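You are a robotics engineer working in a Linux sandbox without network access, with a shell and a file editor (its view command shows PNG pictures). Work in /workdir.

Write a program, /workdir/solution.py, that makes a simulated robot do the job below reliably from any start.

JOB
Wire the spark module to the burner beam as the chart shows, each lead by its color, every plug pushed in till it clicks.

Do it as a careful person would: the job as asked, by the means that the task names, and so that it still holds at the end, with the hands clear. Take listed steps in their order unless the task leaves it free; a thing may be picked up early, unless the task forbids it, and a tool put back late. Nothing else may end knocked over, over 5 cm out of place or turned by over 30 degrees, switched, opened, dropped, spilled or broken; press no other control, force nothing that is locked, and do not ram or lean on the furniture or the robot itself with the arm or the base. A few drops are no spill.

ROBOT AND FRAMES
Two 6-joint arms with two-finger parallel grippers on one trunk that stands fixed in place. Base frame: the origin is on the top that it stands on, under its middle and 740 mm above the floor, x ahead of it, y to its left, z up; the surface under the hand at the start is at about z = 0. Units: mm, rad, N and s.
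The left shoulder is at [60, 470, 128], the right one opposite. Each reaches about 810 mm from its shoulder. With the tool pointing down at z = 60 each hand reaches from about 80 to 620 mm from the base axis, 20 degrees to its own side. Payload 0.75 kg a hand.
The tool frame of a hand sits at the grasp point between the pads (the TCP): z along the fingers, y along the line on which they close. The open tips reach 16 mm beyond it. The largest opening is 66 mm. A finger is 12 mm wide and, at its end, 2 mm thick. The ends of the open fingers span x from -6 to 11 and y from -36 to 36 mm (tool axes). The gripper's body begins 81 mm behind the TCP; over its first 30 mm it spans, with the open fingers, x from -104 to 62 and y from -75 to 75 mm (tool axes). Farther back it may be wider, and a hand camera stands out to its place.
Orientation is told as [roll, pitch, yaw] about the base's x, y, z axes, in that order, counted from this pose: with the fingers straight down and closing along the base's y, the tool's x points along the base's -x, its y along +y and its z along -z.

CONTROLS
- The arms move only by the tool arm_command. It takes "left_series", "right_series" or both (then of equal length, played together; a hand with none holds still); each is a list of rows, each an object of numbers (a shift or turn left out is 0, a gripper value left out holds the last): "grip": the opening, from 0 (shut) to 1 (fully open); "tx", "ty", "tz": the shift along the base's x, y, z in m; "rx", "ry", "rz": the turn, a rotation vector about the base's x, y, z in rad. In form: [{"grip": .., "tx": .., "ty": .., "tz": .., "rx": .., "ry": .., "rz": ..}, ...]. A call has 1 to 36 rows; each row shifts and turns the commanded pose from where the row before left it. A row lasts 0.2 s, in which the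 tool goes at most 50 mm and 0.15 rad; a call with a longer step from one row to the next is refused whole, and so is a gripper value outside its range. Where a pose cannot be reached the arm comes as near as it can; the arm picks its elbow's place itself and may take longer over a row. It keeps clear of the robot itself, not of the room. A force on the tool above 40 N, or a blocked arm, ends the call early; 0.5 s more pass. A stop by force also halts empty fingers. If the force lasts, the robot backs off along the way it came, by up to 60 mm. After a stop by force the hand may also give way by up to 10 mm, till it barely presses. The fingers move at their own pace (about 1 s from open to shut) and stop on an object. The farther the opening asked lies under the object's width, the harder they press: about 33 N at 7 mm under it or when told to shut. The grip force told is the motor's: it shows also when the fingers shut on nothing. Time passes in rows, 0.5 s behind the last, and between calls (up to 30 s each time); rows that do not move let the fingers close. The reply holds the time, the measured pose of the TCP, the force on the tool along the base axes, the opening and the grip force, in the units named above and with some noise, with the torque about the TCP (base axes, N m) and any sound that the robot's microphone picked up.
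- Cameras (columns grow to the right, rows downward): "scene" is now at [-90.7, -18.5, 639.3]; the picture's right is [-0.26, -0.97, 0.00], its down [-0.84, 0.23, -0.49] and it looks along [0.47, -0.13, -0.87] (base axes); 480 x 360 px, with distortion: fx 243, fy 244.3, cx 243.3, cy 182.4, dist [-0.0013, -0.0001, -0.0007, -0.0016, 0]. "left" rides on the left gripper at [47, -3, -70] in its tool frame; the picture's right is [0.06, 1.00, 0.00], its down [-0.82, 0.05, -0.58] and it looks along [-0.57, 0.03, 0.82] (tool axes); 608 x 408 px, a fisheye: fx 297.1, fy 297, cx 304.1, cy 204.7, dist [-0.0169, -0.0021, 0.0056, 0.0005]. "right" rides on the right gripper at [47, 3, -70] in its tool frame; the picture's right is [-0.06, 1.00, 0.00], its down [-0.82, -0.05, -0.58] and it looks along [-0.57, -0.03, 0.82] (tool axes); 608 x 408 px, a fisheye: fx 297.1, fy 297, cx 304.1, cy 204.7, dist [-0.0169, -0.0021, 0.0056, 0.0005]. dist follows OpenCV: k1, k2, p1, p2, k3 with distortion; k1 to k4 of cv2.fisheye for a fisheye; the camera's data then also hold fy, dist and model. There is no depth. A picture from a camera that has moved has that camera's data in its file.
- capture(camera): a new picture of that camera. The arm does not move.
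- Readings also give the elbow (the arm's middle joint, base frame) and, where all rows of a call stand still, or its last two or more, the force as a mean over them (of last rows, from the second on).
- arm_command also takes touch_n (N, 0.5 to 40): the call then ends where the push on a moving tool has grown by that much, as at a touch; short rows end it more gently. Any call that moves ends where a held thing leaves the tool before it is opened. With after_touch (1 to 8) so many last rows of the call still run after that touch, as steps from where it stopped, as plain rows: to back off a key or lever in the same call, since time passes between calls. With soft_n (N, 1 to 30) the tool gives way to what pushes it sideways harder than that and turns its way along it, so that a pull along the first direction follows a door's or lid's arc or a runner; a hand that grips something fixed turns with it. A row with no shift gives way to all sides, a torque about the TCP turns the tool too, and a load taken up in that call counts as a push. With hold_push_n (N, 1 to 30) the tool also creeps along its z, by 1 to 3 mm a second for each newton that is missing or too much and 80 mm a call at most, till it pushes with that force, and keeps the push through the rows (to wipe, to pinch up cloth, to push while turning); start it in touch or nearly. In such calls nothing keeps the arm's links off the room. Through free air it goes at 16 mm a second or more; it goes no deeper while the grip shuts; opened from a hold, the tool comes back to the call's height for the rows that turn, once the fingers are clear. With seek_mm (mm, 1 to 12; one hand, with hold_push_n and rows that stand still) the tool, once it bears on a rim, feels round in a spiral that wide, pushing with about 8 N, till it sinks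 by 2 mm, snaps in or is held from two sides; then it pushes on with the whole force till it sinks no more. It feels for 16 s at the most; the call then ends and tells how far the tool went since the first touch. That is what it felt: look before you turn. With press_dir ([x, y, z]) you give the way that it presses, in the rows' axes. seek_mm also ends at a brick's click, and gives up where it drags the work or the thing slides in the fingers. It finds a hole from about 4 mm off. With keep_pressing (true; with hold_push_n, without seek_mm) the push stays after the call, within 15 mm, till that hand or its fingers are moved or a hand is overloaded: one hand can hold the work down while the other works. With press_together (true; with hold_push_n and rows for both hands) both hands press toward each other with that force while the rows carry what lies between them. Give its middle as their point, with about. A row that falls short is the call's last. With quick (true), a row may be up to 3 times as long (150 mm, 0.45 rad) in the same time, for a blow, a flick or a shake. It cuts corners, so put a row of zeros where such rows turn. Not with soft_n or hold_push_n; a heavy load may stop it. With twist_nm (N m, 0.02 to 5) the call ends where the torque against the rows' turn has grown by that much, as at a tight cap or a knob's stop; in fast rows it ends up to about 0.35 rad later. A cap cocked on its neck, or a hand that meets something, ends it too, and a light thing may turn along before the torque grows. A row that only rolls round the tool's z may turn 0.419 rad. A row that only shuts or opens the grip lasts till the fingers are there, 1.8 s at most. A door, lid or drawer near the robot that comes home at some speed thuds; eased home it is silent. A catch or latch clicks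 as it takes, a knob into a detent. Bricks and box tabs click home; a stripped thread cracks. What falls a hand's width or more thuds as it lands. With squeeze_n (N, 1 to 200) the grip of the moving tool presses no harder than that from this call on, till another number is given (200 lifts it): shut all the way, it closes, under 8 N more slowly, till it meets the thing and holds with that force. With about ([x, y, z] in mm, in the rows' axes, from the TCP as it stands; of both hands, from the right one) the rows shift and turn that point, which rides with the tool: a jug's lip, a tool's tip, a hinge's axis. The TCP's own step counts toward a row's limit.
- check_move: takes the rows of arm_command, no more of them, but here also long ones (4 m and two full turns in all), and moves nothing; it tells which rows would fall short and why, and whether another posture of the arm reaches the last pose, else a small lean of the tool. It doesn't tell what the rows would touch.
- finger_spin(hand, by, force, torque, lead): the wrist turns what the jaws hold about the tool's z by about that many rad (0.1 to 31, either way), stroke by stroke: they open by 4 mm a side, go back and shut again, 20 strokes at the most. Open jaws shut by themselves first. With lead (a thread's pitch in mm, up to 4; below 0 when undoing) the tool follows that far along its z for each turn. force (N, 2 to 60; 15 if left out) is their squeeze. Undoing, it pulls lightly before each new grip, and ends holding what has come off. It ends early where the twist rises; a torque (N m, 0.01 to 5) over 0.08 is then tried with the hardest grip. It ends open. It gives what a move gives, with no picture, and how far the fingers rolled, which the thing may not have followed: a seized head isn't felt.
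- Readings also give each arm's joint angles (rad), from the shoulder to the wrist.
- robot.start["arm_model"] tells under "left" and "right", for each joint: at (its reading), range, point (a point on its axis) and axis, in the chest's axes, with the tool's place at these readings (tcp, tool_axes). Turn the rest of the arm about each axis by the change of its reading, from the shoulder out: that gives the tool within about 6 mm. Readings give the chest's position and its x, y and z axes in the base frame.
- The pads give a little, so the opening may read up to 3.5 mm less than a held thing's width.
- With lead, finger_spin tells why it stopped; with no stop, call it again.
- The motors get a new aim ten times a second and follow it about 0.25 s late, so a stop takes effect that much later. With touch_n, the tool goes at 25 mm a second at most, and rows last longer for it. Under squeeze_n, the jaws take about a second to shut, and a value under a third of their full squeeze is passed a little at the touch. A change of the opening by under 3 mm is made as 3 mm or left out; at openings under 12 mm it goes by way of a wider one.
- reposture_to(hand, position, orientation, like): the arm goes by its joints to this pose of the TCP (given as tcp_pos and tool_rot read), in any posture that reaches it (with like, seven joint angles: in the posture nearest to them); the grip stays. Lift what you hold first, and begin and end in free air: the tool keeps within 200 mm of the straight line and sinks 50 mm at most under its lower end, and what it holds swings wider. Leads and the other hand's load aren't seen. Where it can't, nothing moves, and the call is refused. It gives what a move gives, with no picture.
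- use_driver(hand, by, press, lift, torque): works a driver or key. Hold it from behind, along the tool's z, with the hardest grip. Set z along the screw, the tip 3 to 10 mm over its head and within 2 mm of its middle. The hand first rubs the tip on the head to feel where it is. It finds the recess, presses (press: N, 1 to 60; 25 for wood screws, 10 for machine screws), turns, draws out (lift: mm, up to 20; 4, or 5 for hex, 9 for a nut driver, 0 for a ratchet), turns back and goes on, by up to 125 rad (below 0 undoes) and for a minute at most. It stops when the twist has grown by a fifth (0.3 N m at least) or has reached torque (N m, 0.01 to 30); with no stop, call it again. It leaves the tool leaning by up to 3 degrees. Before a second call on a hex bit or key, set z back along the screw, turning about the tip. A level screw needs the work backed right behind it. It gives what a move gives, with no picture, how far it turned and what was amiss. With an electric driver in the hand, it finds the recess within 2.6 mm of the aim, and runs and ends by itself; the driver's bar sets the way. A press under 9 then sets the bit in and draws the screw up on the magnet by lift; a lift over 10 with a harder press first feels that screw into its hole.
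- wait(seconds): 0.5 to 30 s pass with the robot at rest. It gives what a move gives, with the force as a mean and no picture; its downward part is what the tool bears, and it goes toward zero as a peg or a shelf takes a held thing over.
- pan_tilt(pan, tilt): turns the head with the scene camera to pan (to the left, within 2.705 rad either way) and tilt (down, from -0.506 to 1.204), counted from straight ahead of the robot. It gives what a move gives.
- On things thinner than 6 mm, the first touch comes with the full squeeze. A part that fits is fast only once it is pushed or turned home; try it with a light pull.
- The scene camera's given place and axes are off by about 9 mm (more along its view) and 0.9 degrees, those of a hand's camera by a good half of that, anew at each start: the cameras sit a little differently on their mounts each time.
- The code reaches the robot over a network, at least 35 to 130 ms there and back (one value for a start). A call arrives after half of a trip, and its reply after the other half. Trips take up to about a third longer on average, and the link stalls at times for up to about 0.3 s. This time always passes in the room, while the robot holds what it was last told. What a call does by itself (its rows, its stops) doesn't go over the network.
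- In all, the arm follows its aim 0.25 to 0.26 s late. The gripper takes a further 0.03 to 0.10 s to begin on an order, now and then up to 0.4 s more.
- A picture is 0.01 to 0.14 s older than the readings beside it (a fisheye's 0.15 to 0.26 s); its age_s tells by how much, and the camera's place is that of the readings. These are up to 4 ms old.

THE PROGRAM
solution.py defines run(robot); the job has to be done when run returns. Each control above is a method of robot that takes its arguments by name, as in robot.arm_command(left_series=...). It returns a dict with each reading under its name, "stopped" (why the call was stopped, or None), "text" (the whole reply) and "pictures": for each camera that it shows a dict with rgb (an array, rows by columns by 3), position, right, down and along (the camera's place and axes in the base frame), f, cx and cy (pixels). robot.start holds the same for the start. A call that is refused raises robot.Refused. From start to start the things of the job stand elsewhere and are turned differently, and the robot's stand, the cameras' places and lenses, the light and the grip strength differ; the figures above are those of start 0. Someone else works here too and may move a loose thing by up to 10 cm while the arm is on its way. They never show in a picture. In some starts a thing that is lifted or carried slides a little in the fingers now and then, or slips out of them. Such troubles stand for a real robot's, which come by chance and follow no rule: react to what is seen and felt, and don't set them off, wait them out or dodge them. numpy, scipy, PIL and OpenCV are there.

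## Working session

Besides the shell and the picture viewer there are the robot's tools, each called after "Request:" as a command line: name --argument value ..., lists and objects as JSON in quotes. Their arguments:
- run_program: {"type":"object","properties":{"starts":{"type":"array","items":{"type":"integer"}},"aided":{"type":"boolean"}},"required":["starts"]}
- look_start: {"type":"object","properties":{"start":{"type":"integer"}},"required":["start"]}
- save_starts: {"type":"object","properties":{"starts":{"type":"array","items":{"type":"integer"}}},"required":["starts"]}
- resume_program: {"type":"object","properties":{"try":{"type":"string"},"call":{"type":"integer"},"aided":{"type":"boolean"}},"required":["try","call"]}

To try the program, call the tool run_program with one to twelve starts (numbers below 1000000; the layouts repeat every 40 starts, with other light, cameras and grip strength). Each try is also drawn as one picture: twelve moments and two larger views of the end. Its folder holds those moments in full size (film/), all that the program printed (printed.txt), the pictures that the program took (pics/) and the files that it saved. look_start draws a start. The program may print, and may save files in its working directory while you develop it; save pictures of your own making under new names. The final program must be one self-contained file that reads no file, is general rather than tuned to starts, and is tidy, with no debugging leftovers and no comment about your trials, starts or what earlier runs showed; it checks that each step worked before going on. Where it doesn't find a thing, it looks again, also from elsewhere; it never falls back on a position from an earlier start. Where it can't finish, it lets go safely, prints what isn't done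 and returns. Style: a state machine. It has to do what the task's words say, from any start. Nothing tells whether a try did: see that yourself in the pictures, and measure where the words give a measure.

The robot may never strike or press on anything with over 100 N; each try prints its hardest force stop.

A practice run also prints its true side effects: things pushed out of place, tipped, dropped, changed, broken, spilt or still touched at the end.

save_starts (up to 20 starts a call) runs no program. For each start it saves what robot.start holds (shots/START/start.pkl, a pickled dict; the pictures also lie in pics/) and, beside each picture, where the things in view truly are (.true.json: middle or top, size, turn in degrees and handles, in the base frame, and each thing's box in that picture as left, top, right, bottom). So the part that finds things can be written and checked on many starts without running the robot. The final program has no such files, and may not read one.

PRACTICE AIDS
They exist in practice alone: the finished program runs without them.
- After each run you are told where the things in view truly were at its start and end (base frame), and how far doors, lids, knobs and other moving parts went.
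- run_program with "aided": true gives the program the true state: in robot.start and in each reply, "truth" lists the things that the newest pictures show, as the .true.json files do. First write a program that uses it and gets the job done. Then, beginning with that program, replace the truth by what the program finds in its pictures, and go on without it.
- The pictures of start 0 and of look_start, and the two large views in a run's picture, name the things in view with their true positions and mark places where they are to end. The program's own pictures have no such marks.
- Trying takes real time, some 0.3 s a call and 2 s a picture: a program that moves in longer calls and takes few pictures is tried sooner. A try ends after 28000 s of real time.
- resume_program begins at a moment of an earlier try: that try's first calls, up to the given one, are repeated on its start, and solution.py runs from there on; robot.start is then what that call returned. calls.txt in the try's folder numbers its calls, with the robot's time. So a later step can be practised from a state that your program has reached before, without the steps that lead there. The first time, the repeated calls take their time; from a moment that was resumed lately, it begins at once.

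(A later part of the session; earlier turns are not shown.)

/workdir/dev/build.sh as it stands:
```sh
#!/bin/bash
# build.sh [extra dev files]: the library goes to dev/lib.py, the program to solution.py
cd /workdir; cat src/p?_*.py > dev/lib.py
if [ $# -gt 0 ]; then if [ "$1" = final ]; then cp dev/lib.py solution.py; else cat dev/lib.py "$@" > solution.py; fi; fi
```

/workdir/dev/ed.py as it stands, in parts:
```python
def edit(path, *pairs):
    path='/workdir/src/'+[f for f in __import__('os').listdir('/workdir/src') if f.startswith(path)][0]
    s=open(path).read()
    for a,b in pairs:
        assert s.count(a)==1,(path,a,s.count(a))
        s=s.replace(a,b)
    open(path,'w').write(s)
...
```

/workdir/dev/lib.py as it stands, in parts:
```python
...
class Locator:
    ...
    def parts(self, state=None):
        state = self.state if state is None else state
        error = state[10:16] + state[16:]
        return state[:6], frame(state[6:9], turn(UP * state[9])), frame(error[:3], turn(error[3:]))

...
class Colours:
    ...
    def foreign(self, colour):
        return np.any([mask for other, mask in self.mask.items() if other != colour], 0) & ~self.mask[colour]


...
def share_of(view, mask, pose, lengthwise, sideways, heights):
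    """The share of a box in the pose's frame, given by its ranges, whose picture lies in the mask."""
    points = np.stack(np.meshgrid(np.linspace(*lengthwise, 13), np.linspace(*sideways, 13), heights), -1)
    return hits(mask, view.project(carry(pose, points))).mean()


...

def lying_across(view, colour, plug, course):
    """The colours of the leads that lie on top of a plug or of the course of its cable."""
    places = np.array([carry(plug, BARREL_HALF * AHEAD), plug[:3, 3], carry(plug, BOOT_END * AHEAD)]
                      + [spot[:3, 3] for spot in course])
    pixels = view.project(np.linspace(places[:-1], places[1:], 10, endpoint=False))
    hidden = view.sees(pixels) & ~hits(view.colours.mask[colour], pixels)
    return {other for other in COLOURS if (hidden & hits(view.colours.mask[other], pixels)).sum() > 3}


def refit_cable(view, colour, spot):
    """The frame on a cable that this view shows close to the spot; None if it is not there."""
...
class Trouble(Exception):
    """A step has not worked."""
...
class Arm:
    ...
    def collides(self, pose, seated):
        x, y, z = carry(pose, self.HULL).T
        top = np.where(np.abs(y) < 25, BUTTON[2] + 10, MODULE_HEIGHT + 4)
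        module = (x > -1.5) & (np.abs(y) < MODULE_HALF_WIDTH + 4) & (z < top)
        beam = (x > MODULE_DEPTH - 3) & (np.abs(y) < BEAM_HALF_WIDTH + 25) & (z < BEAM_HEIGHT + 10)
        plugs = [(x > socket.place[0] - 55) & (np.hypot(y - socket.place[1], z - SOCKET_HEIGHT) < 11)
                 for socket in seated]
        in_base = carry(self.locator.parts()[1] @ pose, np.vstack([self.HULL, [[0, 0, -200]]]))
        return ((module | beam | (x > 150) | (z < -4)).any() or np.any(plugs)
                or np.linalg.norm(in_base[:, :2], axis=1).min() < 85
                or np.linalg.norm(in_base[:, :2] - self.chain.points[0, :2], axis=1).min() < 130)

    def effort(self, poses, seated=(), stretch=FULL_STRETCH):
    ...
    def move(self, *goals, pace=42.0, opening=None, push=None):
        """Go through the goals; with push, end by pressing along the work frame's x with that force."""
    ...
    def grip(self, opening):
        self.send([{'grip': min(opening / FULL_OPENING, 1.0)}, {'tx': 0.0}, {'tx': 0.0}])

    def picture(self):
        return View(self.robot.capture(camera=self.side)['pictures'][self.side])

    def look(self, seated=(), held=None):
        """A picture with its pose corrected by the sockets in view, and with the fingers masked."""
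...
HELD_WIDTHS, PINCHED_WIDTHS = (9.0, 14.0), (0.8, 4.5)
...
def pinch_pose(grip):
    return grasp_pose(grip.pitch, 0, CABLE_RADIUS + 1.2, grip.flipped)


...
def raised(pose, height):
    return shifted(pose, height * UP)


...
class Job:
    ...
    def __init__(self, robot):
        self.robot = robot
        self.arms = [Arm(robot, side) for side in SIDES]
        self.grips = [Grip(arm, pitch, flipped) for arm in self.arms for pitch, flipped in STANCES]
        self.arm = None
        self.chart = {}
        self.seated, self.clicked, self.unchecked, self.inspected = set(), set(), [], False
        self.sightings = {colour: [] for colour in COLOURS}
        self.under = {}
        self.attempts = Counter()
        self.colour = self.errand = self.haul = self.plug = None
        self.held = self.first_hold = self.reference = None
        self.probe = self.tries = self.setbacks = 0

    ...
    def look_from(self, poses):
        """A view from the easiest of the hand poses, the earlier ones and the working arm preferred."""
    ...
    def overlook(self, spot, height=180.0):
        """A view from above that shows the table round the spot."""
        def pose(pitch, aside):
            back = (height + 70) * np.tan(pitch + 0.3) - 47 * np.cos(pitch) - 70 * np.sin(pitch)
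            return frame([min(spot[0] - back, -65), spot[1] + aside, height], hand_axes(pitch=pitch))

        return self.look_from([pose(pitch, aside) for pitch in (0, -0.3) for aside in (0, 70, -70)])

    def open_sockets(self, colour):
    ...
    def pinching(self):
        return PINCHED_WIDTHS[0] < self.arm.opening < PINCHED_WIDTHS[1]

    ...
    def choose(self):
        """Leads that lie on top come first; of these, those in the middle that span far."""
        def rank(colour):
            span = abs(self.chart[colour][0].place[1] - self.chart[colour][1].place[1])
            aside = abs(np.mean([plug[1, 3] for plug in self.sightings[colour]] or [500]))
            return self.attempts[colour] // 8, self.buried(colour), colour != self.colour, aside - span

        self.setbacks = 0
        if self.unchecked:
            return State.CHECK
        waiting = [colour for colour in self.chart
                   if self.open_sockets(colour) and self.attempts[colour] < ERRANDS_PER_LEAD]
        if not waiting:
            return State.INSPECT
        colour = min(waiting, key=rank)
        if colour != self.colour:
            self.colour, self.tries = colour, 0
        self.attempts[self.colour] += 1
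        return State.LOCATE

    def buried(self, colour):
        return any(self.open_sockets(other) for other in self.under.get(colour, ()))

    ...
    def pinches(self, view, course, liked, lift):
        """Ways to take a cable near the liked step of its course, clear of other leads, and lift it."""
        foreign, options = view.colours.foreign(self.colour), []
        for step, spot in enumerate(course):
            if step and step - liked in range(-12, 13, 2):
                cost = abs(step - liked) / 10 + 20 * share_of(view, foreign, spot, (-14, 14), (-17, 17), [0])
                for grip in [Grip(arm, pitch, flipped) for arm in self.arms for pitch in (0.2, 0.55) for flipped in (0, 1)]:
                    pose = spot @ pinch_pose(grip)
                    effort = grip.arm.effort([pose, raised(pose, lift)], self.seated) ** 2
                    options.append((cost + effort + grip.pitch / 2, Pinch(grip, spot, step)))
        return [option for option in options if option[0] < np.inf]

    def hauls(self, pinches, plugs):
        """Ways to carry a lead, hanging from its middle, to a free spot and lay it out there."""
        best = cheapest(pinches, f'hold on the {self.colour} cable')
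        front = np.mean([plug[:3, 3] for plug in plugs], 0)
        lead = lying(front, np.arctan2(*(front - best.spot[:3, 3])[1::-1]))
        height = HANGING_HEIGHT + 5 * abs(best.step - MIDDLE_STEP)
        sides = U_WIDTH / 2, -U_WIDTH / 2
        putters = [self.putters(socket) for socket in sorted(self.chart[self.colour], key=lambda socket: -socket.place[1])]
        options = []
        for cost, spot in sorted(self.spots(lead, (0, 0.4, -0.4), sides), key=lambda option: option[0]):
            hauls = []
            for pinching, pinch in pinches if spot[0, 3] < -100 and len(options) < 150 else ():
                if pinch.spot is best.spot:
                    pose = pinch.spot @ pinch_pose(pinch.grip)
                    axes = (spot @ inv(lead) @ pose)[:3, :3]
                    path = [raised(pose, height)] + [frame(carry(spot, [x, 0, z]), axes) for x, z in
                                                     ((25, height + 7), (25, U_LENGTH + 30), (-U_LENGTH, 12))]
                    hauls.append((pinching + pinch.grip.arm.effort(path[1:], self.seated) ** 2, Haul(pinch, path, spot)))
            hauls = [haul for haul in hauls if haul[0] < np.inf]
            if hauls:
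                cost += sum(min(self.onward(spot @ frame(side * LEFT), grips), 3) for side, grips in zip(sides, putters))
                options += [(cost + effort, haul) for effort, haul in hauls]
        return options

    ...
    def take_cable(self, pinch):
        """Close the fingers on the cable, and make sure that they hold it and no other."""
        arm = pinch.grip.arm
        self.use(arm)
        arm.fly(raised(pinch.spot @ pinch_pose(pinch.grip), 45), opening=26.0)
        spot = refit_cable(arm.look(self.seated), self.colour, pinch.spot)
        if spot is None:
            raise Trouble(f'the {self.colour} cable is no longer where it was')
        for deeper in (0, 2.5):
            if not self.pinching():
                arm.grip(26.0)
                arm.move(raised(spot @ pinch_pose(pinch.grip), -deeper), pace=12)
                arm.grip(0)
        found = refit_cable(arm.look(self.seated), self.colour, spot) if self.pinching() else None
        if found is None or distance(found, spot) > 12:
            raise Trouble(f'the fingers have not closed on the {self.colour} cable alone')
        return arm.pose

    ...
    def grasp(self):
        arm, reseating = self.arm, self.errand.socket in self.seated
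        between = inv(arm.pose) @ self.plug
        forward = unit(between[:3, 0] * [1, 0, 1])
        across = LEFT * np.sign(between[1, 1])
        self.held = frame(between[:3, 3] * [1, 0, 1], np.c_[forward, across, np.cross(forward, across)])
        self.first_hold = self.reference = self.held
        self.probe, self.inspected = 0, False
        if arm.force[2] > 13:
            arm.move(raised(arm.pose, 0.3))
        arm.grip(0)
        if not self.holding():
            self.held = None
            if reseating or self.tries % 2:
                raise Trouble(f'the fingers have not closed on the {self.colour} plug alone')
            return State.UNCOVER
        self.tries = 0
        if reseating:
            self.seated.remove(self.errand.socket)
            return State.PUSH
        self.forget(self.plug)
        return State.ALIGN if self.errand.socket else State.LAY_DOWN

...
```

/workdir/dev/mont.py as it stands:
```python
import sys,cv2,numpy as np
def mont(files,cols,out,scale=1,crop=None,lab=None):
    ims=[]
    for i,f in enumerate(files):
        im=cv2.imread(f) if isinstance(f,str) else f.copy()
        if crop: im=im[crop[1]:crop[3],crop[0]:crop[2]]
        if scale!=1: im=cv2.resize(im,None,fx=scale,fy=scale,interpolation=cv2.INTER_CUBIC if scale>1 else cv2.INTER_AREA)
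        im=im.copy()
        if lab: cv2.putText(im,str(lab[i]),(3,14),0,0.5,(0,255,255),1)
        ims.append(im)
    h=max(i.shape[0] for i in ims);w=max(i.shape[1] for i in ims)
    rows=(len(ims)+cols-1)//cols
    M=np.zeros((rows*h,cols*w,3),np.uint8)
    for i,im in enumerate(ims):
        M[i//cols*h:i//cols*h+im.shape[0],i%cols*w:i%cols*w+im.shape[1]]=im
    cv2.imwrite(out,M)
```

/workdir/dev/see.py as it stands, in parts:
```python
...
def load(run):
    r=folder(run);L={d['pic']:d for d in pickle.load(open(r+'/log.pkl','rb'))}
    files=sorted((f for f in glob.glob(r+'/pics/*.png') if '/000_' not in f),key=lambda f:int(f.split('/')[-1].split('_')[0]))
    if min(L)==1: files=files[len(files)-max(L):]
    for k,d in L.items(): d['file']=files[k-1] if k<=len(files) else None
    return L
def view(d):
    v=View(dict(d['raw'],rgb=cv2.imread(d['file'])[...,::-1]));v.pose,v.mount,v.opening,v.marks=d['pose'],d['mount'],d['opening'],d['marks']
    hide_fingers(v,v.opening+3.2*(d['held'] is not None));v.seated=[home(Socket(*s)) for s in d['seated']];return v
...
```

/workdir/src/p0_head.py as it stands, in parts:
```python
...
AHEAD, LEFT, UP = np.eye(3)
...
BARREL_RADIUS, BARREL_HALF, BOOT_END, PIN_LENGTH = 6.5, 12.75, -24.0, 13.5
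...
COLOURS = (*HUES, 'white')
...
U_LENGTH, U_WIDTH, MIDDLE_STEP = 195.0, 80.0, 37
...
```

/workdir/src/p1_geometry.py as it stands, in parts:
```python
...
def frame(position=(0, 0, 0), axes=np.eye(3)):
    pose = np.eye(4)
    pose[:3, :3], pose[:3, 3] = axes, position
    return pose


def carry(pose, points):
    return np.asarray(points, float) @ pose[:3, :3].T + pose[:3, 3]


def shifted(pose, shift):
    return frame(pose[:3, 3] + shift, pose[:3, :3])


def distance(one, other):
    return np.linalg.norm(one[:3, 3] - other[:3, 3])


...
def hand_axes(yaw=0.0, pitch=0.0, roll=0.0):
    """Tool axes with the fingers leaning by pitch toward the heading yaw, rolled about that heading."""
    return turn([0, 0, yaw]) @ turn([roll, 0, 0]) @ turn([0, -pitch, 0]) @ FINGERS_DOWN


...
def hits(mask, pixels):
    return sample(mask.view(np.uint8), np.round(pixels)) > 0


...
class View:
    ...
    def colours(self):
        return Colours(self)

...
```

View /workdir/v/a.png

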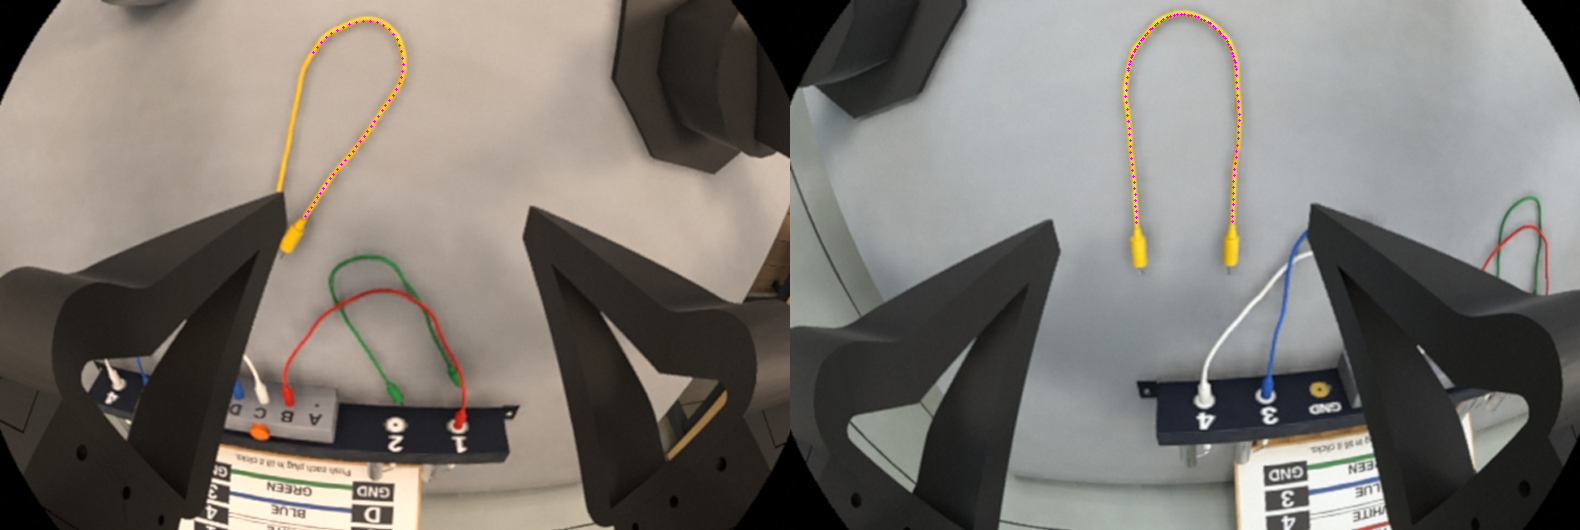

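View /workdir/runs/018_start8/film/05_572s.png

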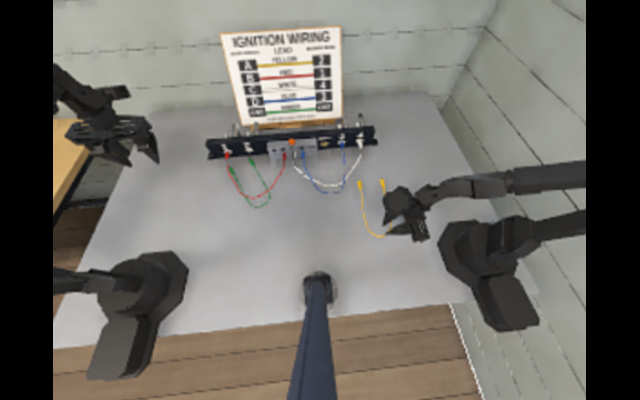

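```bash
cd /workdir/dev; cat ed.py; python3 - <<'E'
from ed import *
edit('p4',
("""        in_base = carry(self.locator.parts()[1] @ pose, np.vstack([self.HULL, [[0, 0, -200]]]))
        return ((module | beam | (x > 150) | (z < -4)).any() or np.any(plugs)
                or np.linalg.norm(in_base[:, :2], axis=1).min() < 85
                or np.linalg.norm(in_base[:, :2] - self.chain.points[0, :2], axis=1).min() < 130)
""","""        hand = carry(self.locator.parts()[1] @ pose, np.vstack([self.HULL, [[0, 0, -200]]]))[:, :2]
        shoulder = self.chain.points[0, :2]
        return ((module | beam | (x > 150) | (z < -4)).any() or np.any(plugs)
                or np.linalg.norm(hand, axis=1).min() < 85 or np.linalg.norm(hand - shoulder, axis=1).min() < 130
                or np.linalg.norm(np.linspace(shoulder, hand[-1], 20), axis=1).min() < 110)
"""),
("""    def picture(self):
""","""    def shut(self):
        \"\"\"Shut the fingers, easing off first if they bear on the table.\"\"\"
        if self.force[2] > 13:
            self.move(shifted(self.pose, 0.3 * UP))
        self.grip(0)

    def picture(self):
"""))
edit('p3',
("""    return {other for other in COLOURS if (hidden & hits(view.colours.mask[other], pixels)).sum() > 3}
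""","""    return {other for other in COLOURS if (hidden & hits(without_specks(view.colours.mask[other]), pixels)).sum() > 3}
"""),
("""def lying_across(view""","""def without_specks(mask):
    \"\"\"A colour's mask without the small patches where two other colours blend into it.\"\"\"
    labels = ndimage.label(ndimage.binary_opening(mask, np.ones((2, 2))), np.ones((3, 3)))[0]
    return (labels > 0) & (np.bincount(labels.ravel())[labels] > 50)


def lying_across(view"""))
edit('p5',
("""        \"\"\"A view from above that shows the table round the spot.\"\"\"
        def pose(pitch, aside):
            back = (height + 70) * np.tan(pitch + 0.3) - 47 * np.cos(pitch) - 70 * np.sin(pitch)
            return frame([min(spot[0] - back, -65), spot[1] + aside, height], hand_axes(pitch=pitch))

        return self.look_from([pose(pitch, aside) for pitch in (0, -0.3) for aside in (0, 70, -70)])
""","""        \"\"\"A view from above that shows the table round the spot between the fingers.\"\"\"
        def pose(pitch, roll):
            back = (height + 70) * np.tan(pitch + 0.3) - 47 * np.cos(pitch) - 70 * np.sin(pitch)
            axes = hand_axes(pitch=pitch, roll=roll)
            return frame([min(spot[0] - back, -65), spot[1] - height * np.sin(roll), height * np.cos(roll)], axes)

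        return self.look_from([pose(pitch, roll) for pitch in (0, -0.3) for roll in (0, 0.3, -0.3)])
"""),
("""        \"\"\"Leads that lie on top come first; of these, those in the middle that span far.\"\"\"
        def rank(colour):
            span = abs(self.chart[colour][0].place[1] - self.chart[colour][1].place[1])
            aside = abs(np.mean([plug[1, 3] for plug in self.sightings[colour]] or [500]))
            return self.attempts[colour] // 8, self.buried(colour), colour != self.colour, aside - span
""","""        \"\"\"Leads that lie on top come first; of these, those in the middle whose loops will cover least.\"\"\"
        def rank(colour):
            one, other = (socket.place for socket in self.chart[colour])
            span = abs(one[1] - other[1])
            bend = (one + other) / 2 - (U_LENGTH + 30 - 0.4 * span) * AHEAD
            room = min((np.linalg.norm(self.middle(loose) - bend) for loose in waiting
                        if loose != colour and len(self.sightings[loose]) == 2), default=np.inf)
            aside = abs(np.mean([plug[1, 3] for plug in self.sightings[colour]] or [500]))
            return (self.attempts[colour] // 8, self.buried(colour), colour != self.colour,
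                    aside - span + 5 * max(120 - room, 0))
"""),
("""    def buried(self, colour):
""","""    def middle(self, colour):
        return np.mean([carry(plug, -U_LENGTH * AHEAD) for plug in self.sightings[colour]], 0)

    def buried(self, colour):
"""),
("""        self.under = {}
""","""        self.under, self.missed = {}, []
"""),
("""                cost = abs(step - liked) / 10 + 20 * share_of(view, foreign, spot, (-14, 14), (-17, 17), [0])
""","""                cost = (abs(step - liked) / 10 + 3 * sum(distance(spot, other) < 20 for other in self.missed)
                        + sum(10 * share_of(view, foreign, spot, (-14, 14), (-side, side), [0]) for side in (10, 17, 25)))
"""),
("len(options) < 150","len(options) < 80"),
("""        spot = refit_cable(arm.look(self.seated), self.colour, pinch.spot)
        if spot is None:
            raise Trouble(f'the {self.colour} cable is no longer where it was')
        for deeper in (0, 2.5):
            if not self.pinching():
                arm.grip(26.0)
                arm.move(raised(spot @ pinch_pose(pinch.grip), -deeper), pace=12)
                arm.grip(0)
        found = refit_cable(arm.look(self.seated), self.colour, spot) if self.pinching() else None
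        if found is None or distance(found, spot) > 12:
            raise""","""        view = arm.look(self.seated)
        spot = refit_cable(view, self.colour, pinch.spot)
        if spot is None:
            raise Trouble(f'the {self.colour} cable is no longer where it was')
        spot = min((spot @ frame(aside * LEFT) for aside in (0, 7, -7)),
                   key=lambda spot: share_of(view, view.colours.foreign(self.colour), spot, (-10, 10), (-22, 22), [0]))
        for deeper in (0, 2.5):
            arm.move(raised(spot @ pinch_pose(pinch.grip), -deeper), pace=12)
            arm.shut()
            if arm.opening > PINCHED_WIDTHS[0] or deeper:
                break
            arm.grip(26.0)
        found = refit_cable(arm.look(self.seated), self.colour, spot) if self.pinching() else None
        if found is None or distance(found, spot) > 12:
            self.missed.append(pinch.spot)
            raise"""),
("""        if arm.force[2] > 13:
            arm.move(raised(arm.pose, 0.3))
        arm.grip(0)
""","""        arm.shut()
"""))
E
cd ..; dev/build.sh dev/debug.py; cd dev; python3 - <<'E'
from see import *
L=load('18_8')
for k in (2,25,26,27,28,36,54,55):
    d=L[k]
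    if 'courses' not in d: continue
    v=view(d)
    fits=[f for f in d['fits']]
    for course in d['courses']:
        # plug pose from the course start
        pl=course[0]@frame((5-BOOT_END)*AHEAD) if course else None
        if pl is not None: print(k,d['colour'],len(course),lying_across(v,d['colour'],pl,course))
E
grep -n "across" ../runs/018_start8/trace.txt
```

```text
def edit(path, *pairs):
    path='/workdir/src/'+[f for f in __import__('os').listdir('/workdir/src') if f.startswith(path)][0]
    s=open(path).read()
    for a,b in pairs:
        assert s.count(a)==1,(path,a,s.count(a))
        s=s.replace(a,b)
    open(path,'w').write(s)
def between(path,a,b,new):
    path='/workdir/src/'+[f for f in __import__('os').listdir('/workdir/src') if f.startswith(path)][0]
    s=open(path).read();i=s.index(a);j=s.index(b,i);open(path,'w').write(s[:i]+new+s[j:])
2 blue 50 set()
2 blue 50 {'red'}
25 green 50 {'red'}
25 green 50 {'red'}
27 yellow 50 set()
27 yellow 50 set()
36 yellow 50 set()
36 yellow 50 set()
54 green 46 {'red'}
54 green 48 {'red', 'yellow'}
13:     across blue set() steps 50
14:     across blue {'red'} steps 50
41:     across blue set() steps 50
42:     across blue set() steps 50
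152:     across green {'red'} steps 50
153:     across green {'yellow', 'red'} steps 50
165:     across yellow set() steps 50
166:     across yellow set() steps 50
191:     across yellow set() steps 50
192:     across yellow set() steps 50
220:     across yellow set() steps 50
221:     across yellow set() steps 50
328:     across green {'yellow', 'red'} steps 46
329:     across green {'yellow', 'red'} steps 48
357:     across green set() steps 9
358:     across green {'yellow', 'red'} steps 50
386:     across green set() steps 10
387:     across green {'yellow', 'red'} steps 50
416:     across green set() steps 12
417:     across green {'yellow', 'red'} steps 50
446:     across green set() steps 8
447:     across green {'yellow', 'red'} steps 50
476:     across green {'yellow'} steps 50
477:     across green set() steps 9
506:     across green set() steps 8
507:     across green {'yellow', 'red'} steps 50
543:     across green {'yellow', 'red'} steps 50
544:     across green {'yellow'} steps 38
```

```bash
cd /workdir; ls runs | tr '\n' ' '
```

```text
002_start1 004_start0 005_start0 006_start0 007_start0 008_start0 009_start0 010_start0 011_start0 012_start0 013_start0 013_start1 013_start2 014_start1 014_start2 014_start3 014_start4 015_start14 015_start6 016_start10 016_start13 016_start17 016_start20 016_start21 016_start23 016_start24 016_start27 016_start5 016_start7 016_start8 016_start9 017_start8 018_start8 
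```

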